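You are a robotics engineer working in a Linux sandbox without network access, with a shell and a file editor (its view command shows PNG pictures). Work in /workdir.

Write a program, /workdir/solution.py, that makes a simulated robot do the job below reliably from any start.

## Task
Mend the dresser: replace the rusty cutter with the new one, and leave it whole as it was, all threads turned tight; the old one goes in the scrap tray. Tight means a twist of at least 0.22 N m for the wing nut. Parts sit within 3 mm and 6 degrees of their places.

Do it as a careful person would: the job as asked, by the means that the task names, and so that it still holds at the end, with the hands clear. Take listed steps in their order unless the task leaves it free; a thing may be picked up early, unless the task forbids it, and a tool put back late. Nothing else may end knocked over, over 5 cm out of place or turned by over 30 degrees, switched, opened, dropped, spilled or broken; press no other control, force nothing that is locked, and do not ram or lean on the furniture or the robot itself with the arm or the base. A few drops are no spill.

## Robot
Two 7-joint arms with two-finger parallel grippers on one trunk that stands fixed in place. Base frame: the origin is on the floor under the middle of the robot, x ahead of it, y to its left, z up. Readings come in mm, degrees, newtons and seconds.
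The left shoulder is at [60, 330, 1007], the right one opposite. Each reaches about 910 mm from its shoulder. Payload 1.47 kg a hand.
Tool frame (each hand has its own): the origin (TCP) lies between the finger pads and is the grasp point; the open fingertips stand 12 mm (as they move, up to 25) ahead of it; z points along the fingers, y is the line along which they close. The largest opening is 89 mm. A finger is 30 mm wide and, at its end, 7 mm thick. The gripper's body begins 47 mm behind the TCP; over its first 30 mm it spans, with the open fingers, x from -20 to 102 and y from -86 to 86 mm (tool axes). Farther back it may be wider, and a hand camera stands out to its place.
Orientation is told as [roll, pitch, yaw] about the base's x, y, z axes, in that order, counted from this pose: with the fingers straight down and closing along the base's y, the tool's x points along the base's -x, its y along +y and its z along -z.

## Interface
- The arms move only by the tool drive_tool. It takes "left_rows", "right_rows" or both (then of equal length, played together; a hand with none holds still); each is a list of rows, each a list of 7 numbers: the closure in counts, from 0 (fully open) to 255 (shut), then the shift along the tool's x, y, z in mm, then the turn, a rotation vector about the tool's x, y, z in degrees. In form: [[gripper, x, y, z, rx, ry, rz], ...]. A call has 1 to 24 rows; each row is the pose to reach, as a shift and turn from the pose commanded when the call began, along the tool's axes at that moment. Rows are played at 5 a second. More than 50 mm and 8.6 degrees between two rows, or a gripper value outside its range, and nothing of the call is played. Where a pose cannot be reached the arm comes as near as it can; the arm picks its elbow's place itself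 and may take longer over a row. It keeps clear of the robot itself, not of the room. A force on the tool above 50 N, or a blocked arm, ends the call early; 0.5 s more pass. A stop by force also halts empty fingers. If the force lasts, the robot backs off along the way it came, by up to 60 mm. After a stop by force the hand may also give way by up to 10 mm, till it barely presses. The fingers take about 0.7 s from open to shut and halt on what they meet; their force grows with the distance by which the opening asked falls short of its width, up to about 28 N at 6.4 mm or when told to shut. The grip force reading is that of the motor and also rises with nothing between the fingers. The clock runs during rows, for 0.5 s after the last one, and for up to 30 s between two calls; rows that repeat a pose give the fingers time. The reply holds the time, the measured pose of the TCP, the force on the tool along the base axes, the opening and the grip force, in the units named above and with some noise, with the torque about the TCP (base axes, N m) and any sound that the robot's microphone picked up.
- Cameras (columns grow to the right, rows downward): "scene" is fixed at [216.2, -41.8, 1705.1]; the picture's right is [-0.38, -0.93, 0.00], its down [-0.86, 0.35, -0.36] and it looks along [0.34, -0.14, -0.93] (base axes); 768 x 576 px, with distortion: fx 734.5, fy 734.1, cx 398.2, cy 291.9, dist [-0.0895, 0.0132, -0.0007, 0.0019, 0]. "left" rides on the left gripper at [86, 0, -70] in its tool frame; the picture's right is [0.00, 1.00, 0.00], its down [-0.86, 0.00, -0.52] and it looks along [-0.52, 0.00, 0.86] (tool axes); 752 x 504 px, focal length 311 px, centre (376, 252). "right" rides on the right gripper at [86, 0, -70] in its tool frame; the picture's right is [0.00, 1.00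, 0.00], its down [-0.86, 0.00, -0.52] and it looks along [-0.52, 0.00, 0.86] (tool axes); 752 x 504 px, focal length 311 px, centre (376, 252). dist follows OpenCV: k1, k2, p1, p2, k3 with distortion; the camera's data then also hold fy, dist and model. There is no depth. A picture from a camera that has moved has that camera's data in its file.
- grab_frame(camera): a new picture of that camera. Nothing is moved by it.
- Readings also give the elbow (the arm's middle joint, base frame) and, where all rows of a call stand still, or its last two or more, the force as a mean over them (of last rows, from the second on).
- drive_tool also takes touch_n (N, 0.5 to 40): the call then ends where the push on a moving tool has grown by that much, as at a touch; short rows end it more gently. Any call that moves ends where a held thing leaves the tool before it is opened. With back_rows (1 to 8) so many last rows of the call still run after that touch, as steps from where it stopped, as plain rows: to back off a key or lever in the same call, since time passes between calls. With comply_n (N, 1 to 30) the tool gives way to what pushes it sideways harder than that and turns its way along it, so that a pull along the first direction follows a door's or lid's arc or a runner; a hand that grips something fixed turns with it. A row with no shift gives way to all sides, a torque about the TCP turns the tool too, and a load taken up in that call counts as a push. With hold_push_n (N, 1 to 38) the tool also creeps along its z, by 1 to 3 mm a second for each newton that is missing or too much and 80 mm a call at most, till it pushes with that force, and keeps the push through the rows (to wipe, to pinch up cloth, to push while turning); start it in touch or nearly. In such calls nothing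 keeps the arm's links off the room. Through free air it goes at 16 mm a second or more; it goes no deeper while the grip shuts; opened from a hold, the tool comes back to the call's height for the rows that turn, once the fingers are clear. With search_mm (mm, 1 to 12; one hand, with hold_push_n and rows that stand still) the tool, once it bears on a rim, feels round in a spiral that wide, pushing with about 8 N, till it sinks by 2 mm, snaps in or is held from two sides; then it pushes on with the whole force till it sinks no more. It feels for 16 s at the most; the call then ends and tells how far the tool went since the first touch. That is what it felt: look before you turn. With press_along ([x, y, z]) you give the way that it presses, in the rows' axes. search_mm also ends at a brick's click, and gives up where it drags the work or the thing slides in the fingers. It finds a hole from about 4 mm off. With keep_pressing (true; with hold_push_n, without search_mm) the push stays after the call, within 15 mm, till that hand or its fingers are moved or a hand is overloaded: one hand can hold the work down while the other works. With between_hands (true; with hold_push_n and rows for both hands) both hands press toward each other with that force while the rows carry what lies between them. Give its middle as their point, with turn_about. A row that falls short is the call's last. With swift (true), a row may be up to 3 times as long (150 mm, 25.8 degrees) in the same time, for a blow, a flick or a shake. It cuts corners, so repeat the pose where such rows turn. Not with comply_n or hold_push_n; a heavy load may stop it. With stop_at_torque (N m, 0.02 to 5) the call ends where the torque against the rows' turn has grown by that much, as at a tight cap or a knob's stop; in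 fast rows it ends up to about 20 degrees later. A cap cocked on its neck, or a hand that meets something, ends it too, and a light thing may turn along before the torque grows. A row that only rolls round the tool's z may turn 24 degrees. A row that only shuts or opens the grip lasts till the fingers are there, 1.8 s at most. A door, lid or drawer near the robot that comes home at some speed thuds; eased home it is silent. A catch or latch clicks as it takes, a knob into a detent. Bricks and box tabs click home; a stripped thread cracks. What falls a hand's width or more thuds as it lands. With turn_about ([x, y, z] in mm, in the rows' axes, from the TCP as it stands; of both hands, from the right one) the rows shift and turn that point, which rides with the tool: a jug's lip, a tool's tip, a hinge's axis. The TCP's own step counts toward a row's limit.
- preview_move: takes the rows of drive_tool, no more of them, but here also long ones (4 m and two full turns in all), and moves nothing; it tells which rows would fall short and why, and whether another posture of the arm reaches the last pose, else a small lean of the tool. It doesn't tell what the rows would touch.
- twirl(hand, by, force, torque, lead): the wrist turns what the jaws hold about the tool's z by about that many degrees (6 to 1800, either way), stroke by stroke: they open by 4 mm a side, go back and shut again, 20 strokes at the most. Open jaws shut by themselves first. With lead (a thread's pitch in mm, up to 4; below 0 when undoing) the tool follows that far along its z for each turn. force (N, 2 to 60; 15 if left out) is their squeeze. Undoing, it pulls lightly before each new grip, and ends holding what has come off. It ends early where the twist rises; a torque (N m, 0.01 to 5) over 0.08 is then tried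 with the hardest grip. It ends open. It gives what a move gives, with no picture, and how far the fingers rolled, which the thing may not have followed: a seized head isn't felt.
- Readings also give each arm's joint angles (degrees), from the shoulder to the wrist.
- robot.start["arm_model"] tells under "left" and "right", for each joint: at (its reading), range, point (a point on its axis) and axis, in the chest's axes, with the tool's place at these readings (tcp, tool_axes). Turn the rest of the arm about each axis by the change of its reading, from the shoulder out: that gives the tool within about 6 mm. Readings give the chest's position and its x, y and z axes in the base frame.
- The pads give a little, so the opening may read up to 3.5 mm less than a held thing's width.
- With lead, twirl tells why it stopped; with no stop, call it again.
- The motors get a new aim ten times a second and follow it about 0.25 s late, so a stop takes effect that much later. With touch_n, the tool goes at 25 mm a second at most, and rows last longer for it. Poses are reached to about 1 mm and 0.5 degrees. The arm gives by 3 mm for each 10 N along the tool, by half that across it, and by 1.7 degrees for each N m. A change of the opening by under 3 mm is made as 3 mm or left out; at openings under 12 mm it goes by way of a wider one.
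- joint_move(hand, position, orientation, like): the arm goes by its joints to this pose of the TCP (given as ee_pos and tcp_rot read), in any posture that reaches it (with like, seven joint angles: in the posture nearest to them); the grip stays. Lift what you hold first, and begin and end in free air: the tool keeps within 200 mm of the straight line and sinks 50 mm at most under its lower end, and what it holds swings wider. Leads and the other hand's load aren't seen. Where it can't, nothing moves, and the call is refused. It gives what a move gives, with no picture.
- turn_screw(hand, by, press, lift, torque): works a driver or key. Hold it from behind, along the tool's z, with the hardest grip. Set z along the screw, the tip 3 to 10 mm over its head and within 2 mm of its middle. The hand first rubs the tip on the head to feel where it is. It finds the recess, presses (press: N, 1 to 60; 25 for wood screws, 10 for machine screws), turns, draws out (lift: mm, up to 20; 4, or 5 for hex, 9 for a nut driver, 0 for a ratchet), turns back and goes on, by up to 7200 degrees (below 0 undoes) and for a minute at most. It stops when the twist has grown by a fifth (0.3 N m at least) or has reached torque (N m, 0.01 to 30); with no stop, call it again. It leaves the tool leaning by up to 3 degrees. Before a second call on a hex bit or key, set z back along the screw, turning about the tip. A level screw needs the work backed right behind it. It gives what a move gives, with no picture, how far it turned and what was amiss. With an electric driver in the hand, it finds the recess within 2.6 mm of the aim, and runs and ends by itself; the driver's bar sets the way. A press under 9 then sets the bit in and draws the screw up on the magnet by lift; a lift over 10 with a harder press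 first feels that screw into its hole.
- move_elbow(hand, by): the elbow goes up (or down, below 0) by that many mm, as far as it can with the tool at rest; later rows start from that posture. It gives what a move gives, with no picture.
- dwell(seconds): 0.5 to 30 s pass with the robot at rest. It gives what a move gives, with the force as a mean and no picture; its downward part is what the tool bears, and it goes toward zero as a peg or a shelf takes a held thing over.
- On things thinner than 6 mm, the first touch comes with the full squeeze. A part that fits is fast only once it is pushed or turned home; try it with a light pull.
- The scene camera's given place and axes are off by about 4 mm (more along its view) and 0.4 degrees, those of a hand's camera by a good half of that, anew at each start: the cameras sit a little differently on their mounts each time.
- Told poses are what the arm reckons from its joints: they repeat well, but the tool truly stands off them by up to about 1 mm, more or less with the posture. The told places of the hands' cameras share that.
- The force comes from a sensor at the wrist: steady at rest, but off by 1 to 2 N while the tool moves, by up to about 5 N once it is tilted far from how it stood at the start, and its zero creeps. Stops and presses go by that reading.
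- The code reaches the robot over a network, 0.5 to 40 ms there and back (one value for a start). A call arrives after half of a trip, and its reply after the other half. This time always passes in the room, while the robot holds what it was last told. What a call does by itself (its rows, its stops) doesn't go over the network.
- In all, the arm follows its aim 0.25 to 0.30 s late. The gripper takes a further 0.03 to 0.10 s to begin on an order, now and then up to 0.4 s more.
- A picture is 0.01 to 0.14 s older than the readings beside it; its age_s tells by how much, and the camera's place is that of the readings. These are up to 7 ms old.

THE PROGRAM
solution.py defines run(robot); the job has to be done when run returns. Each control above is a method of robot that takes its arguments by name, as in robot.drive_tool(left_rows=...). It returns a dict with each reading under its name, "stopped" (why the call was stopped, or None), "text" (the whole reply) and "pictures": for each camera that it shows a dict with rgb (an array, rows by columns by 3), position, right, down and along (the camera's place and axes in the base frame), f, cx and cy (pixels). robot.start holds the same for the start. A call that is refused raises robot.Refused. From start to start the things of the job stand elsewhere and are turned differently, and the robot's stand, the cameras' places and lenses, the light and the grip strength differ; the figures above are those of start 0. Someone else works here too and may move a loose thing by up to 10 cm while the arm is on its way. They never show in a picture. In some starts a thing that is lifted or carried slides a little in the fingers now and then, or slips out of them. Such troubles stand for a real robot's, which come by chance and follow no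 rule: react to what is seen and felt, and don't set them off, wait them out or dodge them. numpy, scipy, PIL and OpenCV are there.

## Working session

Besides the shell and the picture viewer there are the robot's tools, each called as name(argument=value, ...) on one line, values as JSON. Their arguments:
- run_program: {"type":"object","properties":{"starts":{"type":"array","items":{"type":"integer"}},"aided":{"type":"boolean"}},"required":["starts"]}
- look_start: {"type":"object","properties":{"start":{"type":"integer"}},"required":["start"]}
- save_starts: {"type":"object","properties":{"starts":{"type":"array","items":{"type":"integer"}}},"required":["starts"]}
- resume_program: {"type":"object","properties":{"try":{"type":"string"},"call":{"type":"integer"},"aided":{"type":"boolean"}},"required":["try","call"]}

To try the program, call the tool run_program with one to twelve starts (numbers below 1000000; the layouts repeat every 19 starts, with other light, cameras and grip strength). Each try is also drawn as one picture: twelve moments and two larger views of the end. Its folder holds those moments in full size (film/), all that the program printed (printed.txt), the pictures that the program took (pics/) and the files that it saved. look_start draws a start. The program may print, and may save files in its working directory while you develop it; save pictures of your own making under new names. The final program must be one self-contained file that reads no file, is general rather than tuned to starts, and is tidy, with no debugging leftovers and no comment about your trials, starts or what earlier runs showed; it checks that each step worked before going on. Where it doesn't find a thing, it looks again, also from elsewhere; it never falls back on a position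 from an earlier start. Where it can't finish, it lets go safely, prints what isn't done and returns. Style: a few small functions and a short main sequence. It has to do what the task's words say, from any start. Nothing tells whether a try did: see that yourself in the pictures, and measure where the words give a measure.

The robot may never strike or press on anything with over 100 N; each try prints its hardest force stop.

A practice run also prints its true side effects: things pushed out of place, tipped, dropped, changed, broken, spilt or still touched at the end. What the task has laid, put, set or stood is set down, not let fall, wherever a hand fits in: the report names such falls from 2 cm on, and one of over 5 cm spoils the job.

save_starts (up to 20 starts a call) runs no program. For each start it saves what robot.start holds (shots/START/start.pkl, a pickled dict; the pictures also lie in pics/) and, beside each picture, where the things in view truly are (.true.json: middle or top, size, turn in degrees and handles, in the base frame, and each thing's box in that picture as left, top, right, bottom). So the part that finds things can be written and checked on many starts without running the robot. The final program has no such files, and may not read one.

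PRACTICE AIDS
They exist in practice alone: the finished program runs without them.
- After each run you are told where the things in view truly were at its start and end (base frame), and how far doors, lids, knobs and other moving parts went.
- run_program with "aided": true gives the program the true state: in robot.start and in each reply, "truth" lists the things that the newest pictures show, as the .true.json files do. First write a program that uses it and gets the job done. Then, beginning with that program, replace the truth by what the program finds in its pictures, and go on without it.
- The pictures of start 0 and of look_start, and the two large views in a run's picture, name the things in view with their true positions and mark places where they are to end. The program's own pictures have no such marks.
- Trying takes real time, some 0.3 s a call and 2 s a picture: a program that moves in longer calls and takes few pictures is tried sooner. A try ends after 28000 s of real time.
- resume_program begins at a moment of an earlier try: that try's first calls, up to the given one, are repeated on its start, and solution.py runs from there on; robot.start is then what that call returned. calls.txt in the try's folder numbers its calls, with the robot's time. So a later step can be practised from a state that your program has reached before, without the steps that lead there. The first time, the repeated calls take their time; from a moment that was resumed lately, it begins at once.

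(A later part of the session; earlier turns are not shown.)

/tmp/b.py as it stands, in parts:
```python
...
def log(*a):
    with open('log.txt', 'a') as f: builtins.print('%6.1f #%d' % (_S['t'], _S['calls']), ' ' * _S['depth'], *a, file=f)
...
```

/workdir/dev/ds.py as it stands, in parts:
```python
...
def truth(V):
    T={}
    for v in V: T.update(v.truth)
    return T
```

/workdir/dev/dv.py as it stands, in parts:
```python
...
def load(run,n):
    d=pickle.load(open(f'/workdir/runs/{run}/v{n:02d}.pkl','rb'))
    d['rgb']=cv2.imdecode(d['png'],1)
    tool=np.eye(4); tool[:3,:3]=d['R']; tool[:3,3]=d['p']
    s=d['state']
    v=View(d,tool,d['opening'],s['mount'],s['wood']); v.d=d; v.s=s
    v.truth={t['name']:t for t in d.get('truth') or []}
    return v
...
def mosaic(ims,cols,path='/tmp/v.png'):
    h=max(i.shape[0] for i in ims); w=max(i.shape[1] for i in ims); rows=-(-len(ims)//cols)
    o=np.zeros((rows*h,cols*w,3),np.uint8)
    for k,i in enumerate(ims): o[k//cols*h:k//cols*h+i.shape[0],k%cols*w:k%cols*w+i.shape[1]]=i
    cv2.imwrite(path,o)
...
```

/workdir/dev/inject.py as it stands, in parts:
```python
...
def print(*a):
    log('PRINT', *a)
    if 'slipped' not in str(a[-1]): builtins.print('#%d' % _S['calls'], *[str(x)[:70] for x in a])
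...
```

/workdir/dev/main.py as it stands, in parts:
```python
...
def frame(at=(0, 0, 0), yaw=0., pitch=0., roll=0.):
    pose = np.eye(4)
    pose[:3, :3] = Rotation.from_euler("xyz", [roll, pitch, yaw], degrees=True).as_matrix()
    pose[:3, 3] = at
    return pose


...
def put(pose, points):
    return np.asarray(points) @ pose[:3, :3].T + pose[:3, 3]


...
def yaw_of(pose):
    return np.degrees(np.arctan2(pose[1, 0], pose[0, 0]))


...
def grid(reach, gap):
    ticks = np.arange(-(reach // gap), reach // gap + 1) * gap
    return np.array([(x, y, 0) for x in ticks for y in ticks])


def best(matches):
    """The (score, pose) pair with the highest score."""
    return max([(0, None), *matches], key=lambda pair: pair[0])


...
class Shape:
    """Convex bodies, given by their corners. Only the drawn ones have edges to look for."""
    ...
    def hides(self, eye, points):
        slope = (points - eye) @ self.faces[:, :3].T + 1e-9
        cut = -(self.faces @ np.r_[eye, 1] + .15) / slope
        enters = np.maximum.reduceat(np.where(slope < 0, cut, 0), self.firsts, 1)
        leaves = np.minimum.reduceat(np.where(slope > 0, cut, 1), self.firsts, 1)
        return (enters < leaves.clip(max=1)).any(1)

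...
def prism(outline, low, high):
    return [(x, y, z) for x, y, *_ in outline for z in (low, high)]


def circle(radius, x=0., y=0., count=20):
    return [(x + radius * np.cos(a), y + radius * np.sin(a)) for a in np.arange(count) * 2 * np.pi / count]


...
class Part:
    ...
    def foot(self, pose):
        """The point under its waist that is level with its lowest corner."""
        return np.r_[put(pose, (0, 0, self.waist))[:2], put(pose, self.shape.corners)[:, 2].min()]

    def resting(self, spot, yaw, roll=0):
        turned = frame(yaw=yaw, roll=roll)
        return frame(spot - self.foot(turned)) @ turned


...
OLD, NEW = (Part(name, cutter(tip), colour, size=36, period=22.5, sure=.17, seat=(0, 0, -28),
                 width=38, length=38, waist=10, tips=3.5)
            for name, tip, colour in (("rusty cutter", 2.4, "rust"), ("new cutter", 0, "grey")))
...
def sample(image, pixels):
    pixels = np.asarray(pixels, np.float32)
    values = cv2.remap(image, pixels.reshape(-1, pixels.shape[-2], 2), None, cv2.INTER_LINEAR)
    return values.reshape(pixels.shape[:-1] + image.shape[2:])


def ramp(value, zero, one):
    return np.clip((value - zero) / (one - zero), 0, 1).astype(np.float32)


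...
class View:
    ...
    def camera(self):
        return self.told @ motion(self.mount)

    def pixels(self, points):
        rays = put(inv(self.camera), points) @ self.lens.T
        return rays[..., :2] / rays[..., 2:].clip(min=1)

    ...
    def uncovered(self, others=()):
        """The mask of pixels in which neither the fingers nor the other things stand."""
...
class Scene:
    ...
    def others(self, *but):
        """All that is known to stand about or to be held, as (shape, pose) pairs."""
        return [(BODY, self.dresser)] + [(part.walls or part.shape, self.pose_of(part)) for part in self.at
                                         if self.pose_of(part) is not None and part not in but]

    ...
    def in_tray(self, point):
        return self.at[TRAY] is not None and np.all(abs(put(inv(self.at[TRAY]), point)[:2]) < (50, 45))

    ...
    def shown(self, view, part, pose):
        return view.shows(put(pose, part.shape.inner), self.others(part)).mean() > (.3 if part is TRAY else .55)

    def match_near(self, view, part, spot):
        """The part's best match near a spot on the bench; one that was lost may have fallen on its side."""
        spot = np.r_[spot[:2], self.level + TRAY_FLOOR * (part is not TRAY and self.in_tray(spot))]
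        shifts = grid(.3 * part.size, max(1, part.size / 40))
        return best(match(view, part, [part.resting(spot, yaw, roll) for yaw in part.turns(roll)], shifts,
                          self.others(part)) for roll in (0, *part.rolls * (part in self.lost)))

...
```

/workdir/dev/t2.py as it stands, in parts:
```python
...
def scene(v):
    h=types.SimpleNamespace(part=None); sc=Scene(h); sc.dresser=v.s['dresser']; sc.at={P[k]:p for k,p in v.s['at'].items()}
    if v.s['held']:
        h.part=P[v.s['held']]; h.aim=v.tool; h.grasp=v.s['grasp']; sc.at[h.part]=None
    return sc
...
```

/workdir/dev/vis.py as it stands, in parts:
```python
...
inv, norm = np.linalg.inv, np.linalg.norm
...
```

```bash
cd /workdir/dev && sed -n 800,1160p main.py; cat hooks.py; cat inject.py
```

```text
    def take(self, part):
        """Grip a part where it is; tells whether the grip suits mounting."""
        pose = self.approach(part, lambda pose: self.go(self.choose_grip(part, pose)[0]))
        tool, opening, width, direct = self.choose_grip(part, pose)
        self.go(tool)
        self.hand.jaws(opening)
        self.lower(tool)
        self.grip(part, width)
        return direct

    def touch_down(self, tool):
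        """Lower the held part till it rests, which is early if it has slid in the fingers, and let go."""
        hand = self.hand
        if not hand.meets(raised(tool, -6), 2, push=3) or hand.aim[2, 3] - tool[2, 3] > 14:
            raise self.snagged()
        self.let_go(6)

    def set_down(self, spot, **how):
        """Set the held part down there and see where it is."""
        part, tool = self.hand.part, self.placing(spot, **how)
        self.carry(tool)
        self.touch_down(tool)
        self.at[part] = part.resting(spot, yaw_of(self.at[part]), part.roll(self.at[part]))
        self.rise()
        self.observe()
        return self.locate(part)

    def lay_for_righting(self):
        """Lay the held, fallen part down with its foot to the left, where the hand has room to lean both ways."""
        hand, part = self.hand, self.hand.part
        roll = part.roll(self.pose_of(part))

        def merit(spot):
            back, over = (leaning(part, part.resting(spot, 0, roll), lean) for lean in (LEAN_BACK, LEAN_OVER))
            fits = min(self.merit(tool, part.length + 12, part) for tool in (back, raised(over, 10)))
            return fits + 10 * (fits > 0) - .04 * norm(spot[:2] - SHOULDER)

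        spots, room = self.spots(15)
        yaw = yaw_of(hand.aim) - yaw_of(self.pose_of(part)) - yaw_of(self.dresser)
        return self.set_down(max(spots[np.argsort(-room)[:120]], key=merit), yaws=[yaw])

    def stand_up(self, part):
        """Grip the fallen part with the tool leaning back, swing it over till it is nearly upright and set it down."""
        hand, pose = self.hand, self.lay_for_righting()
        if not part.roll(pose) or abs(yaw_of(pose)) > 25:
            return
        back, over = (leaning(part, pose, lean) for lean in (LEAN_BACK, min(LEAN_OVER, part.roll(pose) - 78)))
        hand.jaws(part.length + 14)
        hand.line(raised(back, 60), 15)
        self.lower(back)
        self.grip(part, part.length)
        over = raised(over, self.level - part.foot(over @ hand.grasp)[2])
        hand.line(raised(back, LOW), 5)
        hand.line(raised(over, LOW), 5)
        self.touch_down(over)
        self.lose(part)
        self.straighten()
        self.observe()

    def straighten(self):
        """Lift the empty hand clear and set its fingers straight down."""
        self.rise(10)
        upright = frame(self.hand.aim[:3, 3], yaw_of(self.hand.aim)) @ DOWN
        if norm(between(self.hand.aim, upright)) > 3:
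            self.hand.line(upright, 10)

    def recover(self):
        """After a setback: set down what is held, and lift the empty hand clear."""
        hand = self.hand
        if self.chart is None:
            return
        if hand.part and hand.opening < 5:
            self.lose(hand.part)
            hand.jaws(30)
        elif hand.part and self.on_stud(hand.part):
            self.let_go(8)
        elif hand.part:
            self.set_down(self.free_spot())
        self.straighten()


# ---------------------------------------------------------------- the job

LOOKOUTS = [[(440, -230, 200), (520, -300, 270), (520, -60, 90)], [(400, -60, 200), (560, -130, 270), (500, 60, 110)],
            [(380, -350, 200), (560, -380, 280), (600, -200, 80)]]
LOOKOUT_HEIGHT = 1090
TIGHT = .55  # N m


class Job(Handler):
    def __init__(self, robot):
        super().__init__(Hand(robot, "right"))
        self.idle = Hand(robot, "left")

    # ---- surveying

    def overlook(self):
        """Find the dresser from high up; gives the views that were taken."""
        hand = self.hand
        self.idle.line(frame((330, 380, LOOKOUT_HEIGHT + 30)) @ UNTURNED, 35)
        hand.jaws(89)
        hand.line(frame((400, -230, LOOKOUT_HEIGHT + 10), yaw_of(hand.aim)) @ DOWN, 35)
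        for lookouts in LOOKOUTS:
            views = []
            for x, y, yaw in lookouts:
                hand.travel(frame((x, y, LOOKOUT_HEIGHT), yaw) @ DOWN)
                views.append(hand.look())
            score, pose = guess_dresser(views)
            if score > .7:
                self.dresser, seen = calibrate(views, pose, 50)
                if len(seen) >= 2:
                    return views
        raise Setback("the dresser is not in sight")

    def feel_bench(self):
        """The height at which the shut fingers touch the bare bench."""
        hand, spot = self.hand, frame(self.free_spot(), yaw_of(self.across()[0])) @ DOWN
        self.go(spot)
        hand.jaws(0)
        self.lower(raised(spot, 55))
        if not hand.meets(spot, 1.5, push=3) or abs(hand.tool[2, 3] - tip_reach(0) - self.level) > 15:
            raise self.snagged()
        level = hand.tool[2, 3] - tip_reach(0)
        self.rise()
        hand.jaws(89)
        return level

    def survey(self):
        """Find the dresser, feel the bench's height, measure both from close by and find the loose things."""
        views, close = self.overlook(), []
        self.chart, self.at = Chart(views, raised(self.dresser, -STAND)[:3, 3]), {TRAY: None, NEW: None}
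        self.dresser = raised(self.dresser, self.feel_bench() - self.level)
        for tool in self.across():
            self.go(tool, STAND + 58)
            close.append(self.hand.look())
        self.dresser, seen = calibrate(views + close, self.dresser, .1)
        if not all(view in seen for view in close):
            raise Setback("the dresser's head is not clear from close by")
        self.chart = Chart(views, raised(self.dresser, -STAND)[:3, 3])
        self.at.update({part: self.seat(part) for part in (NUT, PLATE, OLD)})
        for view in views[::-1]:
            self.observe(view, [part for part in (TRAY, NEW) if self.at[part] is None])
        for part in (TRAY, NEW):
            self.locate(part)

    # ---- taking apart

    def reach_nut(self):
        """Bring the open fingers down beside the nut on the stud; gives the hand's turn from its first pose across."""
        first = self.across()[0]
        turned = (yaw_of(first) - yaw_of(self.at[NUT]) + 12) % 180 - 12
        tool = raised(first @ frame(yaw=turned), self.at[NUT][2, 3] - first[2, 3] + 2.5 + tip_reach(NUT.width))
        self.go(tool)
        self.hand.jaws(NUT.length + 12)
        self.lower(tool)
        return turned

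    def comes_free(self):
        """Whether the gripped nut follows a light pull."""
        start = self.hand.tool[2, 3]
        self.hand.roll(0, rise=3, rests=3)
        free = self.hand.tool[2, 3] - start > 1.5
        self.hand.roll(0, rise=-3)
        return free

    def unscrew(self):
        hand, turn = self.hand, self.reach_nut()
        for _ in range(20):
            self.grip(NUT, NUT.width)
            hand.roll(turn, PITCH * turn / 360)
            if self.pose_of(NUT)[2, 3] - self.dresser[2, 3] > THREAD_TOP - 2 and self.comes_free():
                return
            self.let_go(18)
            turn = 180
            hand.roll(-turn)
        raise Setback("the wing nut does not come off")

    def lay_aside(self, part):
        if part.foot(self.locate(part))[2] < self.level + 1:
            return
        if part is NUT and self.on_stud(NUT):
            self.unscrew()
        else:
            self.take(part)
        self.set_down(self.free_spot())

    def scrap(self):
        self.locate(TRAY)
        if not self.in_tray(OLD.foot(self.locate(OLD))):
            self.take(OLD)
            tray = self.approach(TRAY, lambda pose: self.carry(self.placing(put(pose, (0, 0, TRAY_FLOOR)))))
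            if not self.in_tray(OLD.foot(self.set_down(put(tray, (0, 0, TRAY_FLOOR))))):
                raise Setback("the rusty cutter is not in the tray")

    # ---- putting together

    def take_to_mount(self, part):
        """Grip a part in the way that suits mounting, first moving it or standing it up if need be."""
        for _ in range(4):
            if self.take(part):
                return
            if part.roll(self.pose_of(part)):
                self.stand_up(part)
            else:
                self.set_down(self.free_spot())
        raise Setback(f"the {part.name} cannot be gripped upright")

    def sight_held(self):
        """See how the part sits in the fingers, and where the dresser is from here."""
        part, view = self.hand.part, self.hand.look()
        pose, pads = view.tool @ self.hand.grasp, view.tool @ frame((0, 0, 20))
        guesses = [pads @ frame((0, 0, slide), pitch=pitch) @ inv(pads) @ pose @ frame(yaw=yaw)
                   for slide, pitch in ((0, 0), (0, 5), (0, -5), (0, 10), (0, -10), (5, 0), (-5, 0), (10, 0))
                   for yaw in ((0,) if part is PLATE else (-7.5, 0, 7.5))]
        shifts = grid(9, 1) * (1, .25, 1) @ view.tool[:3, :3].T
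        score, pose = match(view, part, guesses, shifts, (), (3, 1, 3, .5, 4, 6), view.tool)
        if score < part.sure:
            raise Setback(f"the {part.name} sits askew in the fingers")
        self.hand.grasp = inv(view.tool) @ pose
        self.align(view)

    def over_stud(self, part, height, twist=0.):
        """The tool pose that holds the part upright over the stud, its foot at that height in the dresser's frame."""
        spin = wrap(yaw_of(self.across()[0]) - yaw_of(self.dresser @ inv(self.hand.grasp)))
        spin = round(spin / part.period) * part.period
        return self.dresser @ frame(yaw=twist) @ frame((*part.seat[:2], height), spin) @ inv(self.hand.grasp)

    def line_up(self, part):
        """Bring the held part in line just over the stud, by sight."""
        for _ in range(4):
            self.sight_held()
            goal = self.over_stud(part, STUD_TOP + MARGIN)
            if apart(self.hand.aim, goal) < 5:
                return
            self.hand.line(goal, 5)

    def thread_on(self, part, depth):
        """Lower the held part over the stud till its foot rests at that height in the dresser's frame."""
        hand = self.hand
        self.carry(self.over_stud(part, 0))
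        for twist in (0, 1.5, -1.5, 0):
            self.line_up(part)
            hand.line(self.over_stud(part, STUD_TOP + 4, twist), 4)
            goal = self.over_stud(part, depth, twist)
            hand.line(raised(goal, -3), 2, touch_n=6)
            if hand.tool[2, 3] - goal[2, 3] > 3:
                hand.play(np.zeros((4, 6)), hold_push_n=8, search_mm=4)
            if hand.tool[2, 3] - goal[2, 3] < 3:
                return
            hand.line(raised(hand.aim, STUD_TOP + MARGIN - depth + goal[2, 3] - hand.aim[2, 3]), 4)
        raise Setback(f"the {part.name} does not go onto the stud")

    def seated(self, part, height):
        """Whether a picture from above shows the part on the stud at that height, within 2 mm and 4 degrees."""
        view = self.hand.look()
        if part is not NUT:
            self.align(view)
        guesses = [self.dresser @ frame((*part.seat[:2], height), yaw) for yaw in part.turns()]
        score, pose = match(view, part, guesses, grid(2, 1), self.others(part))
        self.lose(part)
        if score < part.sure:
            return False
        self.at[part], off = pose, between(self.seat(part), pose)
        return norm(off[:2]) < 2 and (part is not PLATE or abs(off[5]) < 4)

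    def mount(self, part):
        depth = THREAD_TOP if part is NUT else part.seat[2]
        self.locate(part)
        if self.on_stud(part):
            self.go(self.across()[0])
            if part is NUT or self.seated(part, depth):
                return
        self.take_to_mount(part)
        self.thread_on(part, depth)
        self.let_go(8)
        self.rise(10)
        if not self.seated(part, depth):
            raise Setback(f"the {part.name} does not sit in its place")

    def tighten(self, turn):
        """Turn the gripped nut on by that much; tells whether it got tight on the way."""
        hand, end = self.hand, yaw_of(self.hand.aim) - turn
        while turn > 1:
            room = self.pose_of(NUT)[2, 3] - self.dresser[2, 3]
            if hand.roll(-turn, -min(PITCH * turn / 360, room), pace=12, stop_at_torque=.15):
                for _ in range(14):
                    hand.roll(-4, pace=2, rests=3)
                    if hand.reading("moment")[2] > TIGHT:
                        return True
            turn = wrap(yaw_of(hand.aim) - end - 90) + 90
        return False

    def screw_on(self):
        self.mount(NUT)
        turn = 180 - self.reach_nut()
        for _ in range(20):
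            self.grip(NUT, NUT.width)
            tight = self.tighten(turn)
            self.let_go(18)
            if tight:
                self.rise(10)
                if not self.seated(NUT, 0):
                    raise Setback("the wing nut is not down on the plate")
                return
            turn = 180
            self.hand.roll(turn)
        raise Setback("the wing nut does not get tight")


def persist(job, step):
    """Try a step, again after each setback; tells whether it worked."""
    for attempt in range(7):
        try:
            if attempt:
                job.recover()
            step()
            return True
        except (Setback, job.hand.robot.Refused) as trouble:
            print("Setback:", trouble)
    return False


def run(robot):
    job = Job(robot)
    plan = [("find the dresser, the new cutter and the tray", job.survey),
            ("take the wing nut off", lambda: job.lay_aside(NUT)),
            ("take the side plate off", lambda: job.lay_aside(PLATE)),
            ("put the rusty cutter in the scrap tray", job.scrap),
            ("fit the new cutter", lambda: job.mount(NEW)),
            ("put the side plate back", lambda: job.mount(PLATE)),
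            ("screw the wing nut on tight", job.screw_on),
            ("see that the rusty cutter is still in the tray", job.scrap)]
    for index, (_, step) in enumerate(plan):
        if not persist(job, step):
            persist(job, job.recover)
            print("Not done:", "; ".join(name for name, _ in plan[index:]))
            return
    print("The dresser is mended.")


# ===== development hooks
import builtins, pickle, time, functools
np.set_printoptions(suppress=True, linewidth=200, precision=1)
_S = dict(n=0, calls=0, truth={}, t=0, depth=0)
def log(*a):
    with open('log.txt', 'a') as f: builtins.print('%6.1f #%d' % (_S['t'], _S['calls']), ' ' * _S['depth'], *a, file=f)
def print(*a):
    log('PRINT', *a); builtins.print('t=%.0f #%d' % (_S['t'], _S['calls']), *[str(x)[:110] for x in a])
def fmt(x):
    if isinstance(x, Part): return x.name
    if isinstance(x, np.ndarray) and x.shape == (4, 4): return '<%s y%.1f t%.1f>' % (x[:3, 3].round(1), yaw_of(x), np.degrees(np.arccos(np.clip(x[2, 2], -1, 1))))
    if isinstance(x, (list, tuple)): return '(' + ', '.join(fmt(y) for y in x[:8]) + ')'
    if isinstance(x, (float, np.floating)): return '%.2f' % x
    if isinstance(x, (View, Job, Hand, Shape)): return '.'
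    return str(x)
def trace(owner, name, enter=True, nargs=9):
    f = owner[name] if isinstance(owner, dict) else getattr(owner, name)
    @functools.wraps(f)
    def g(*a, **k):
        if enter: log('>', name, *[fmt(x) for x in a[:nargs]])
        _S['depth'] += 1
        try: r = f(*a, **k)
        finally: _S['depth'] -= 1
        if r is not None or not enter: log('<', name, *([] if enter else [fmt(x) for x in a[:nargs]]), '=', fmt(r))
        return r
    if isinstance(owner, dict): owner[name] = g
    else: setattr(owner, name, g)
for n in 'survey feel_bench take set_down unscrew scrap thread_on screw_on recover mount stand_up lay_aside carry touch_down'.split():
    if hasattr(Job, n): trace(Job, n)
for n in 'free_spot choose_grip comes_free seated detect'.split():
    if hasattr(Job, n): trace(Job, n, False, 3)
trace(globals(), 'match', False, 2); trace(globals(), 'guess_dresser', False, 0); trace(globals(), 'calibrate', False, 0)
_sh = Job.sight_held
def _sh2(self):
    _sh(self); log('grasp', between(DOWN, self.hand.grasp), 'dresser', fmt(self.dresser))
Job.sight_held = _sh2
class Spy:
    def __init__(s, r): s._r = r; s.start = r.start; s.Refused = r.Refused
    def __getattr__(s, name):
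        def f(**k):
            r = getattr(s._r, name)(**k); _S['calls'] += 1; r0 = r
            if name == 'grab_frame':
                r = {**_S.get('last', s.start), **r}
            else: _S['last'] = r
            _S['t'] = r['time']
            snd = [l for l in r['text'].split('\n') if 'sound' in l or 'heard' in l]
            if name == 'grab_frame':
                _S['n'] += 1; _S['truth'] = r.get('truth') or []; d = dict(r['pictures']['right']); d.update(p=np.array(r['right_ee_pos']), R=(frame((0, 0, 0), *r['right_tcp_rot'][::-1]) @ UNTURNED)[:3, :3], opening=r['right_opening'], truth=r.get('truth'))
                j = _S.get('job')
                if j is not None: d['state'] = dict(mount=j.hand.mount.copy(), wood=j.hand.wood.copy(), dresser=j.dresser, level=None if j.dresser is None else j.level, at={p.name: v for p, v in j.at.items() if p is not j.hand.part}, held=j.hand.part and j.hand.part.name, grasp=j.hand.grasp)
                ok, jpg = cv2.imencode('.png', d.pop('rgb')); d['png'] = jpg
                pickle.dump(d, open('v%02d.pkl' % _S['n'], 'wb'))
                log('PIC', _S['n'], r['right_ee_pos'], r['right_tcp_rot'], ' '.join('%s%s/%s/%s' % (t['name'][:4], t['centre'], t.get('yaw'), t.get('tilt')) for t in r.get('truth') or [] if 'centre' in t and t['name'][:4] in ('wing', 'side', 'rust', 'new ', 'scra')))
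            else:
                how = {a: b for a, b in k.items() if a in ('touch_n', 'stop_at_torque', 'search_mm', 'hold_push_n', 'comply_n')}
                log('.', name[:5], how or '', r['right_ee_pos'], r['right_tcp_rot'], 'F', r['right_wrist_force'], 'M', r['right_moment'][2], 'o', r['right_opening'], 'el', int(r['right_elbow'][1]), (r['stopped'] or '')[:150], *snd)
            return r0
        return f
_init = Job.__init__
def _init2(self, robot): _init(self, robot); _S['job'] = self
Job.__init__ = _init2
_run = run
def run(robot):
    t = time.process_time(); _run(Spy(robot)); log('cpu', time.process_time() - t)

# ===== practice only: forced drops along carries
import random
_carry, _play = Job.carry, Hand.play
_I = dict(left=None, rng=None, n=0)
def tr(name):
    t = [t for t in _S['truth'] if t['name'] == name]
    return t and (t[0]['centre'], t[0]['tilt'])
def _carry2(self, tool):
    if _I['rng'] is None: _I['rng'] = random.Random(int(abs(self.hand.mount[0]) * 1e6) + SEED)
    total = len(self.low_way(tool, MARGIN))
    _I['left'] = _I['rng'].randrange(1, total) if total > 8 and _I['n'] < MOST and _I['rng'].random() < P_DROP.get(self.hand.part.name[:3], 0) else None
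    try: _carry(self, tool)
    finally: _I['left'] = None
def _play2(self, moves, **how):
    if _I['left'] is None or 'touch_n' not in how: return _play(self, moves, **how)
    if _I['left'] > len(moves):
        _I['left'] -= len(moves); return _play(self, moves, **how)
    k = _I['left']; _I['left'] = None; _I['n'] += 1
    _play(self, moves[:k], **how)
    _I['at'] = (self.aim @ self.grasp)[:3, 3].round(); _I['part'] = self.part
    self.robot.drive_tool(right_rows=[[255 * (1 - (self.opening + 8) / 88.8), 0, 0, 0, 0, 0, 0]] * 2)
    self.reply = self.robot.drive_tool(right_rows=[[255, 0, 0, 0, 0, 0, 0]] * 2)
    self.check()
    raise Setback('forced drop did not fall')
Job.carry, Hand.play = _carry2, _play2
_loc = Job.locate
def _loc2(self, part):
    try: return _loc(self, part)
    finally:
        if _I.get('part') is part:
            _I['part'] = None; d = self.dresser[:3, 3]; t = tr(part.name); p = self.at[part]
            builtins.print('#%d' % _S['calls'], 'DROP', part.name[:4], (_I['at'] - d).astype(int), '->', t and ((np.array(t[0]) - d).astype(int), t[1]), 'LOST' if p is None else 'ok' if t and norm(put(p, part.shape.corners).mean(0)[:2] - t[0][:2]) < 8 and abs(part.roll(p) - t[1] % 180) < 12 else 'WRONG ' + fmt(p))
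Job.locate = _loc2
_pr = print
def print(*a):
    log('PRINT', *a)
    if 'slipped' not in str(a[-1]): builtins.print('#%d' % _S['calls'], *[str(x)[:70] for x in a])
SEED, MOST, P_DROP = 0, 6, dict(win=.5, sid=.45, rus=.5, new=.5)
```

```bash
cd /workdir/dev && cat t2.py; echo ------; cat t3.py; echo -----; cat dv.py; echo ----; cat lg.py; ls ../runs | tail -20
```

```text
from dv import *
import glob,types,random,sys
from multiprocessing import Pool
def scene(v):
    h=types.SimpleNamespace(part=None); sc=Scene(h); sc.dresser=v.s['dresser']; sc.at={P[k]:p for k,p in v.s['at'].items()}
    if v.s['held']:
        h.part=P[v.s['held']]; h.aim=v.tool; h.grasp=v.s['grasp']; sc.at[h.part]=None
    return sc
def one(a):
    run,n=a; v=load(run,n); out=[]
    if v.s['dresser'] is None or len(v.s['at'])<5-(v.s['held'] is not None): return out
    sc=scene(v)
    for part in (NUT,PLATE,OLD,NEW):
        t=v.truth.get(part.name)
        if not t or t['centre'][2]>785 or part is sc.hand.part: continue
        c=np.array(t['centre'],float); spot=np.r_[c[:2]+np.random.uniform(-3,3,2),sc.level+4*sc.in_tray(c)]
        if not sc.shown(v,part,part.resting(spot,t['yaw'])): continue
        shifts=grid(.3*part.size,max(1,part.size/40)); r=[]
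        for roll in (0,*part.rolls):
            s,p=match(v,part,[part.resting(spot,y,roll) for y in part.turns(roll)],shifts,sc.others(part)); r.append(round(float(s),2))
        out.append((part.name,t['tilt'],run,n,int(np.linalg.norm(c-v.camera[:3,3])),r))
    return out
if __name__=='__main__':
    cv2.setNumThreads(1)
    jobs=[(f.split('/')[-2],int(f.split('/v')[-1][:-4])) for pat in sys.argv[2:] for f in glob.glob(f'/workdir/runs/{pat}/v*.pkl')]
    random.seed(1); random.shuffle(jobs); jobs=jobs[:int(sys.argv[1])]
    with Pool(4) as p: res=[x for o in p.map(one,jobs,4) for x in o]
    pickle.dump(res,open('/tmp/res.pkl','wb'))
    for name in P:
        up=[r for r in res if r[0]==name and r[1] in (0,180)]
        if not up: continue
        s=np.array([r[5][0] for r in up]); d=np.array([r[5][0]-max(r[5][1:]) for r in up])
        print(name,len(up),'upright score pct',np.percentile(s,[0,2,10,50]).round(2),'margin pct',np.percentile(d,[0,2,10,50]).round(2),[r[2:] for r in sorted(up,key=lambda r:r[5][0]-max(r[5][1:]))[:4]])
        ly=sorted([r for r in res if r[0]==name and r[1] not in (0,180)],key=lambda r:r[4])
        for r in ly[::max(1,len(ly)//24)]: print('   ',r[1:])
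------
from t2 import *
import dataclasses
data=[]
for run,part,ns in (('023_start3',NEW,range(14,26)),('023_start4',OLD,range(8,20))):
    for n in ns:
        v=load(run,n); t=v.truth.get(part.name)
        if not t: continue
        sc=scene(v); c=np.array(t['centre'],float)
        if sc.shown(v,part,part.resting(np.r_[c[:2],sc.level],0,90)): data.append((v,sc,part,c,t['yaw']))
print(len(data))
for r,pitch,th in ((18,4.6,3.2),(17,4.6,3.2),(18,4.9,3.2),(18,4.6,2.8),(18,4.6,3.8),(18,5.1,3.4),(18,4.3,3.2)):
    side=Shape([prism(circle(r),10+k*pitch-th/2,10+k*pitch+th/2) for k in (-1.5,1.5,-.5,.5)],gap=2.5)
    out=[]
    for v,sc,part,c,yaw in data[::2]:
        p2=dataclasses.replace(part,shape=side)
        s,p=match(v,p2,[p2.resting(np.r_[c[:2],sc.level],y,90) for y in np.arange(0,180,7.5)],grid(8,1),sc.others(part))
        out.append('%.2f/%.0f/%.0f'%(s,norm(p2.foot(p)[:2]-c[:2]),yaw_of(p)) if p is not None else '-')
    print(r,pitch,th,*out)
-----
import pickle, sys, numpy as np, cv2
sys.path.insert(0,'/workdir/dev')
import main as M
from main import *
np.set_printoptions(suppress=True, linewidth=200, precision=2)
P={p.name:p for p in (NUT,PLATE,OLD,NEW,TRAY)}
def load(run,n):
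    d=pickle.load(open(f'/workdir/runs/{run}/v{n:02d}.pkl','rb'))
    d['rgb']=cv2.imdecode(d['png'],1)
    tool=np.eye(4); tool[:3,:3]=d['R']; tool[:3,3]=d['p']
    s=d['state']
    v=View(d,tool,d['opening'],s['mount'],s['wood']); v.d=d; v.s=s
    v.truth={t['name']:t for t in d.get('truth') or []}
    return v
def draw(v,items=(),scale=3,box=None,others=()):
    im=cv2.resize(v.d['rgb'][...,::-1].copy(),None,fx=scale,fy=scale,interpolation=cv2.INTER_CUBIC)
    for k,(shape,pose) in enumerate(items):
        _,px,_=v.outline(shape,pose,others)
        for p in px: cv2.circle(im,tuple(((p+.5)*scale).astype(int)),1,[(0,255,0),(255,255,0),(255,0,255),(0,255,255),(255,255,255)][k%5],-1)
    if box is not None:
        x0,y0,x1,y1=[int(max(0,b*scale)) for b in box]; im=im[y0:y1,x0:x1]
    return im
def mosaic(ims,cols,path='/tmp/v.png'):
    h=max(i.shape[0] for i in ims); w=max(i.shape[1] for i in ims); rows=-(-len(ims)//cols)
    o=np.zeros((rows*h,cols*w,3),np.uint8)
    for k,i in enumerate(ims): o[k//cols*h:k//cols*h+i.shape[0],k%cols*w:k%cols*w+i.shape[1]]=i
    cv2.imwrite(path,o)
if __name__=='__main__':
    run=sys.argv[1]; sc=float(sys.argv[2]); ims=[]
    for n in sys.argv[3:]:
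        v=load(run,int(n)); im=draw(v,scale=sc); cv2.putText(im,n,(5,25),0,.8,(0,255,255),2); ims.append(im)
    mosaic(ims,max(1,int(1510/(752*sc))))
----
import sys,re
run=sys.argv[1]; a=int(sys.argv[2]); b=int(sys.argv[3]); pat=sys.argv[4] if len(sys.argv)>4 else None
for l in open(f'/workdir/runs/{run}/log.txt'):
    m=re.match(r'\s*[\d.]+ #(\d+)',l)
    if m and a<=int(m.group(1))<=b:
        l=l.rstrip()
        if 'PIC' in l and pat:
            head=re.match(r'.*?PIC \d+ \[.*?\] \[.*?\]',l).group(0); l=head+' '+' '.join(x for x in re.findall(r'(?:new |side|wing|rust|scra)\[.*?\]/\S+',l) if any(x.startswith(p) for p in pat.split(',')))
        if pat and ('< match' in l or '< detect' in l) and not any(p in l for p in pat.split(',')): continue
        l=re.sub(r'stopped in row (\d+) \(right hand\):',r'STOP\1',l); l=re.sub(r'\.0\b','',l); l=re.sub(r' +',' ',l).replace(', ',',')
        print(l[:230])
018_start6
019_start0
019_start15
019_start2
019_start21
019_start7
019_start9
020_start22
020_start23
021_start22
021_start23
022_start1
023_start1
023_start10
023_start23
023_start3
023_start4
023_start5
023_start6
023_start8
```

```bash
cd /workdir/dev && cat > t4.py <<'E'
from t2 import *
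ims=[]
for run,part,ns in (('023_start3',NEW,range(14,26)),('023_start4',OLD,range(8,20))):
    k=0
    for n in ns:
        v=load(run,n); t=v.truth.get(part.name)
        if not t: continue
        c=np.array(t['centre'],float); px=v.pixels(c)
        if not (40<px[0]<712 and 40<px[1]<464): continue
        x,y=px.astype(int)
        im=cv2.resize(v.d['rgb'][y-40:y+40,x-40:x+40,::-1].copy(),None,fx=3.1,fy=3.1,interpolation=cv2.INTER_CUBIC)
        cv2.putText(im,'%s %d'%(run[-1],n),(5,15),0,.5,(0,255,255),1); ims.append(im); k+=1
        if k==9: break
    print(run, t, v.s['dresser'][:3,3])
mosaic(ims,6)
E
python3 t4.py
```

```text
023_start3 {'name': 'new cutter', 'centre': [564.0, -216.0, 779.0], 'size': [38.0, 38.0, 20.0], 'yaw': -90.0, 'tilt': 90, 'foot_top_z': [752.0, 805.0]} [ 610.51 -196.33  831.7 ]
023_start4 {'name': 'rusty cutter', 'centre': [515.0, -193.0, 779.0], 'size': [38.0, 38.0, 20.0], 'yaw': 5.0, 'tilt': 90, 'foot_top_z': [760.0, 798.0]} [ 509.31 -148.06  832.1 ]
```

View /tmp/v.png

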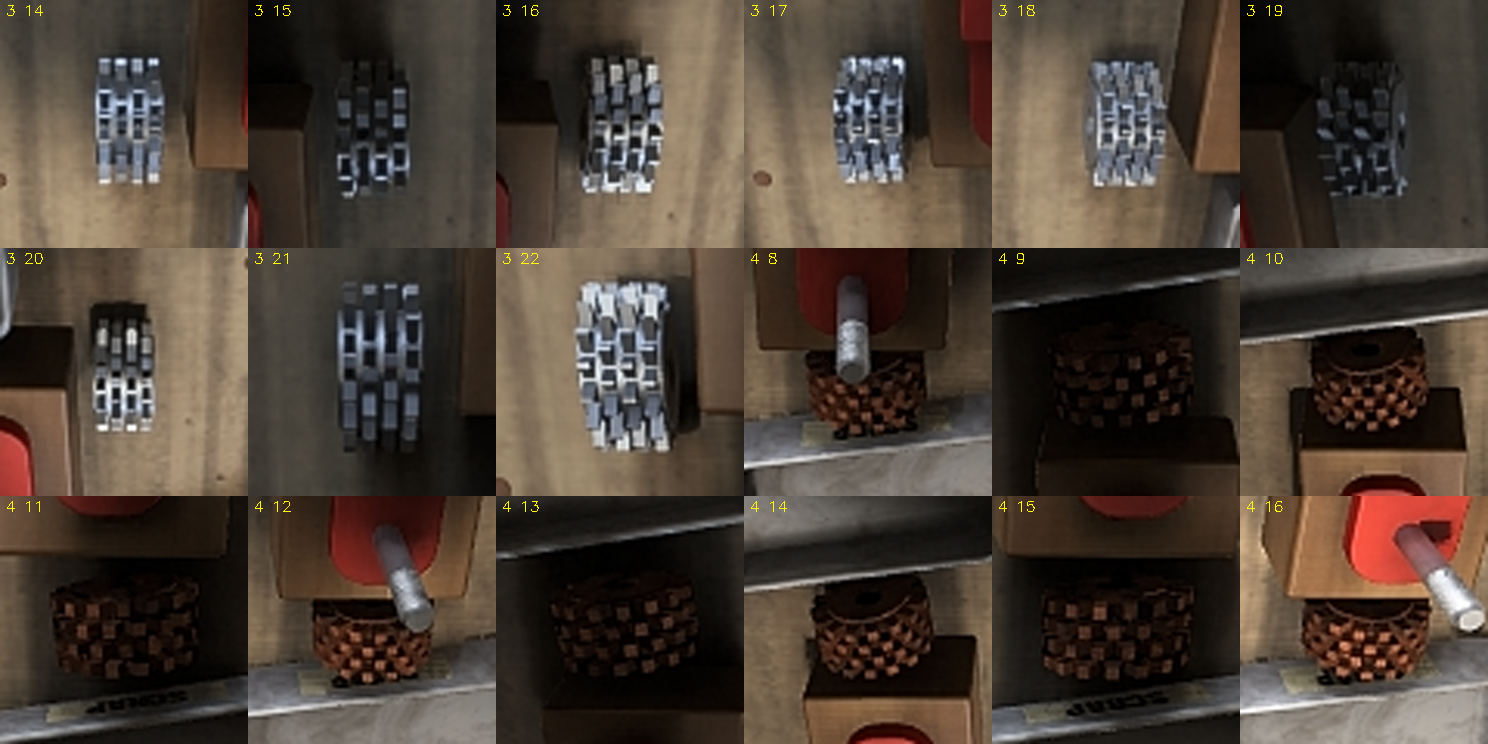

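```bash
cd /workdir/dev && cat x2.py; cat > t5.py <<'E'
from t2 import *
import dataclasses, time
data=[]
for run,part,ns in (('023_start3',NEW,range(14,26)),('023_start4',OLD,range(8,20))):
    for n in ns:
        v=load(run,n); t=v.truth.get(part.name)
        if not t: continue
        sc=scene(v); c=np.array(t['centre'],float)
        if sc.shown(v,part,part.resting(np.r_[c[:2],sc.level],0,90)): data.append((v,sc,part,c,t['yaw']))
print(len(data))
ims=[]
for v,sc,part,c,yaw in data[::2]:
    g=np.log(v.light+15); dx,dy=(cv2.Scharr(g,-1,*o)/32 for o in ((1,0),(0,1)))
    xx,yy,xy=(cv2.GaussianBlur(a,(0,0),2) for a in (dx*dx,dy*dy,dx*dy))
    low=np.sqrt(((xx+yy)/2-np.sqrt(((xx-yy)/2)**2+xy**2)).clip(min=0))
    x,y=v.pixels(c).astype(int); x=np.clip(x,60,690); y=np.clip(y,60,440)
    f=lambda a: cv2.resize(a[y-60:y+60,x-60:x+60].copy(),None,fx=2,fy=2)
    ims.append(np.vstack([f(v.d['rgb'][...,::-1]),f(np.dstack([(low/.06*255).clip(0,255).astype(np.uint8)]*3))]))
mosaic(ims,6)
E
python3 t5.py
```

```text
def topple(job, part, rng):
    hand = job.hand
    job.take(part); yaw = yaw_of(hand.aim) - yaw_of(job.pose_of(part)) - yaw_of(job.dresser)
    def merit(spot):
        return min(job.merit(frame(spot + [0, 0, 35], 90, p) @ DOWN, part.length + 12, part) for p in (-62, 15))
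    spots, room = job.spots(15)
    pose = job.set_down(max(spots[np.argsort(-room)[:120]], key=merit), yaws=[yaw if part is not NEW else 180])
    tips = frame(part.foot(pose) + [0, 0, 6 if part is NUT else 5], 90 + (wrap(2 * yaw_of(pose)) / 2 if part is not NEW else 0))
    tool = lambda p, up: raised(tips, up) @ frame(pitch=p) @ DOWN @ frame((0, 0, -tip_reach(part.length)))
    hand.jaws(part.length + 14); hand.line(tool(14, 60), 15); job.lower(tool(14, 0)); job.grip(part, part.length)
    hand.line(tool(14, 40), 8); hand.line(tool(-66, 40), 8); hand.meets(tool(-66, 12), 3, 3)
    job.let_go(7); job.lose(part); job.straighten()

def tr(part):
    t = [t for t in _S['truth'] if t['name'] == part.name]
    return t and (t[0]['centre'], t[0]['yaw'], t[0]['tilt'])

def run(robot):
    job = Job(robot); rng = np.random.default_rng(1)
    persist(job, job.survey); persist(job, lambda: job.lay_aside(NUT)); persist(job, lambda: job.lay_aside(PLATE))
    for part in ORDER:
        try:
            topple(job, part, rng); job.observe(); print('toppled', part.name, tr(part), fmt(job.at[part]))
        except Setback as e:
            print('topple failed', e); persist(job, job.recover)
        ok = persist(job, lambda: job.take_to_mount(part))
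        if not ok: break
        persist(job, lambda: job.hand.part and job.set_down(job.free_spot())); print('after', tr(part), fmt(job.at[part]))
ORDER = [NUT, NEW, PLATE, NUT]
24
```

View /tmp/v.png

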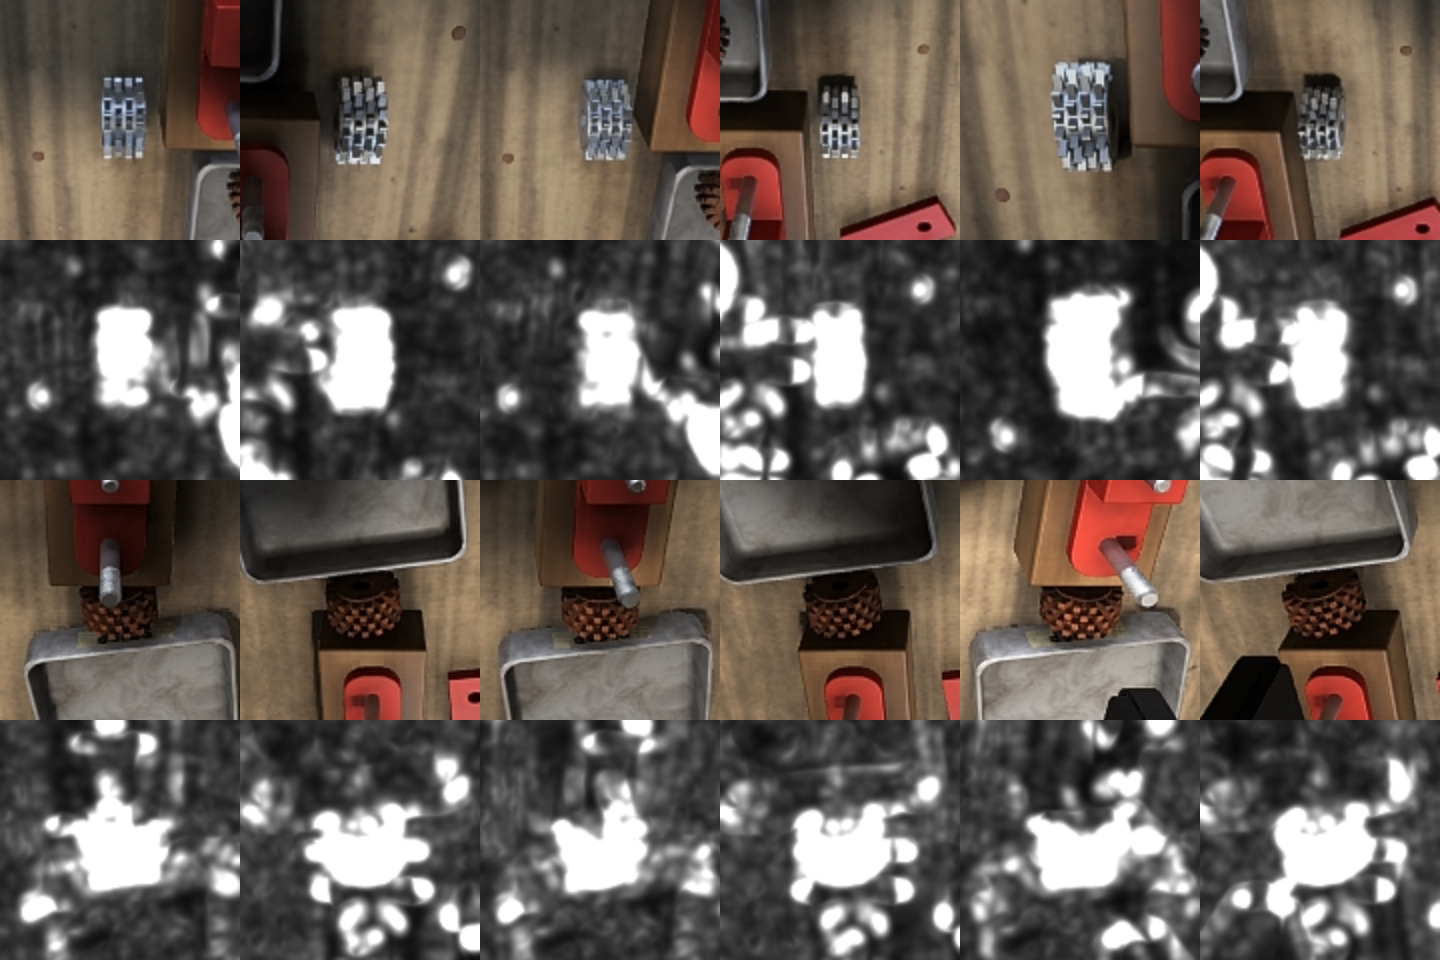

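```bash
cd /workdir/dev && cat > t6.py <<'E'
from t2 import *
import time
def rough(v):
    if not hasattr(v,'rough'):
        v.rough=ramp(np.sqrt(cv2.cornerMinEigenVal(np.log(v.light+15).astype(np.float32),5).clip(min=0)),LO,HI)
    return v.rough
DRUM=Shape([],[prism(circle(17),1,19)]) if False else Shape([prism(circle(17),1,19)])
TREAD=np.array([(x,y,z) for x,y in circle(18,count=36) for z in (2,6,10,14,18)])
HALO=np.array([(x,y,z) for x,y in circle(23,count=24) for z in (-5,2,10,18,25)])
FAT=Shape([prism(circle(20),-2,22)])
def tread(view,part,spot,others,shifts):
    out=[]; eye=view.camera[:3,3]
    for yaw in range(0,180,6):
        pose=part.resting(spot,yaw,90); local=put(inv(pose),eye)
        inside=put(pose,TREAD[~DRUM.hides(local,TREAD)]); outside=put(pose,HALO[~FAT.hides(local,2*HALO-local)])
        moves=(view.pixels(pose[:3,3]+shifts)-view.pixels(pose[:3,3]))[:,None]
        free=UN
        a=sample(rough(view)*free+.5*(1-free),view.pixels(inside)+moves).mean(1); b=sample(rough(view)*free,view.pixels(outside)+moves).mean(1)
        s=a-b
        out.append((s.max(),frame(shifts[s.argmax()])@pose))
    return best(out)
data=[]
for run,part,ns in (('023_start3',NEW,range(14,26)),('023_start4',OLD,range(8,20))):
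    for n in ns:
        v=load(run,n); t=v.truth.get(part.name)
        if not t: continue
        sc=scene(v); c=np.array(t['centre'],float)
        if sc.shown(v,part,part.resting(np.r_[c[:2],sc.level],0,90)): data.append((v,sc,part,c,t['yaw']))
up=[]
for run in ('023_start6','023_start8','023_start23','023_start10'):
    for n in range(4,22,2):
        try: v=load(run,n)
        except: continue
        if v.s['dresser'] is None or len(v.s['at'])<4: continue
        sc=scene(v)
        for part in (OLD,NEW):
            t=v.truth.get(part.name)
            if t and t['tilt'] in (0,180) and t['centre'][2]<780 and v.s['held']!=part.name:
                c=np.array(t['centre'],float)
                if sc.shown(v,part,part.resting(np.r_[c[:2],sc.level],0,0)): up.append((v,sc,part,c,0))
v=data[0][0]; r=np.sqrt(cv2.cornerMinEigenVal(np.log(v.light+15).astype(np.float32),5).clip(min=0)); x,y=v.pixels(data[0][3]).astype(int); print(r[y-5:y+5,x-5:x+5].mean(),np.median(r))
for LO,HI in ((.02,.07),(.03,.10),(.02,.14)):
  for name,dd in (('lying',data),('up',up)):
    out=[]
    for v,sc,part,c,yaw in dd:
        if hasattr(v,'rough'): del v.rough
        UN=v.uncovered(sc.others(part)).astype(np.float32)
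        spot=np.r_[c[:2]+(2,-3),sc.level+4*sc.in_tray(c)]
        s,p=tread(v,part,spot,sc.others(part),grid(10,1))
        su=sc.match_near(v,part,spot)[0] if LO==.02 and HI==.07 else 0
        out.append('%.2f/%.0f/%.0f'%(s,norm(part.foot(p)[:2]-c[:2]),yaw_of(p))+('[%.2f]'%su if su else ''))
    print(LO,HI,name,*out)
E
time python3 t6.py
```

```text
0.2241431 0.013665247
0.02 0.07 lying 0.75/5/84[0.02] 0.85/1/90[0.06] 0.76/4/90[0.05] 0.77/7/174[0.04] 0.67/1/90[0.04] 0.85/1/90[0.01] 0.73/4/90 0.86/2/96[0.11] 0.84/4/84[0.06] 0.72/7/12 0.71/11/84 0.81/1/90[0.04] 0.59/4/12 0.85/2/6 0.64/13/24 0.88/0/6 0.60/7/18 0.79/1/6 0.61/10/78 0.82/2/6 0.67/8/6[0.02] 0.83/2/174 0.67/8/24 0.89/1/12[0.03]
0.02 0.07 up 0.67/8/156[0.26] 0.77/8/36[0.51] 0.67/4/0[0.32] 0.72/9/78[0.22] 0.74/6/162[0.54] 0.70/7/30[0.17] 0.70/7/0[0.39] 0.54/7/126[0.60] 0.74/4/6[0.37] 0.54/7/24[0.44] 0.58/6/6[0.29] 0.54/13/30[0.60] 0.64/5/24[0.39] 0.61/11/102[0.49] 0.56/6/102[0.65] 0.60/4/126[0.45] 0.64/12/96[0.21] 0.79/6/162[0.40] 0.59/5/102[0.56] 0.73/6/90[0.48] 0.45/7/114[0.54] 0.65/14/126[0.16]
0.03 0.1 lying 0.78/3/90 0.89/1/84 0.85/2/90 0.83/4/84 0.77/2/90 0.90/1/90 0.78/3/90 0.89/2/90 0.89/4/84 0.77/8/12 0.74/10/84 0.86/2/96 0.63/4/12 0.88/3/6 0.66/10/6 0.94/0/6 0.62/7/6 0.86/1/6 0.62/10/18 0.91/1/6 0.68/6/12 0.88/3/174 0.72/9/6 0.94/1/12
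0.03 0.1 up 0.65/8/144 0.70/8/36 0.61/4/162 0.71/9/78 0.69/6/162 0.67/7/30 0.78/7/0 0.49/10/144 0.73/4/6 0.54/7/18 0.60/6/6 0.54/13/30 0.69/5/24 0.61/9/102 0.47/6/102 0.68/4/126 0.65/14/108 0.84/6/174 0.51/7/90 0.70/5/108 0.45/7/114 0.65/13/120
0.02 0.14 lying 0.75/2/90 0.83/0/90 0.85/2/90 0.82/4/84 0.74/2/90 0.84/1/90 0.77/2/90 0.84/3/96 0.86/4/90 0.73/8/12 0.71/2/90 0.81/2/96 0.62/4/12 0.85/3/6 0.63/10/6 0.91/0/6 0.59/7/6 0.85/1/6 0.61/6/168 0.88/1/6 0.67/6/12 0.88/1/0 0.70/9/6 0.92/1/12
0.02 0.14 up 0.56/8/12 0.63/8/36 0.51/3/0 0.70/8/78 0.64/4/168 0.62/7/54 0.73/7/0 0.44/6/162 0.65/4/0 0.51/7/6 0.58/7/0 0.50/13/30 0.58/5/24 0.55/9/102 0.42/6/102 0.59/4/126 0.65/9/90 0.77/6/162 0.47/7/90 0.61/5/108 0.44/7/114 0.63/13/120
real	0m54.996s
user	0m51.814s
sys	0m3.344s
```

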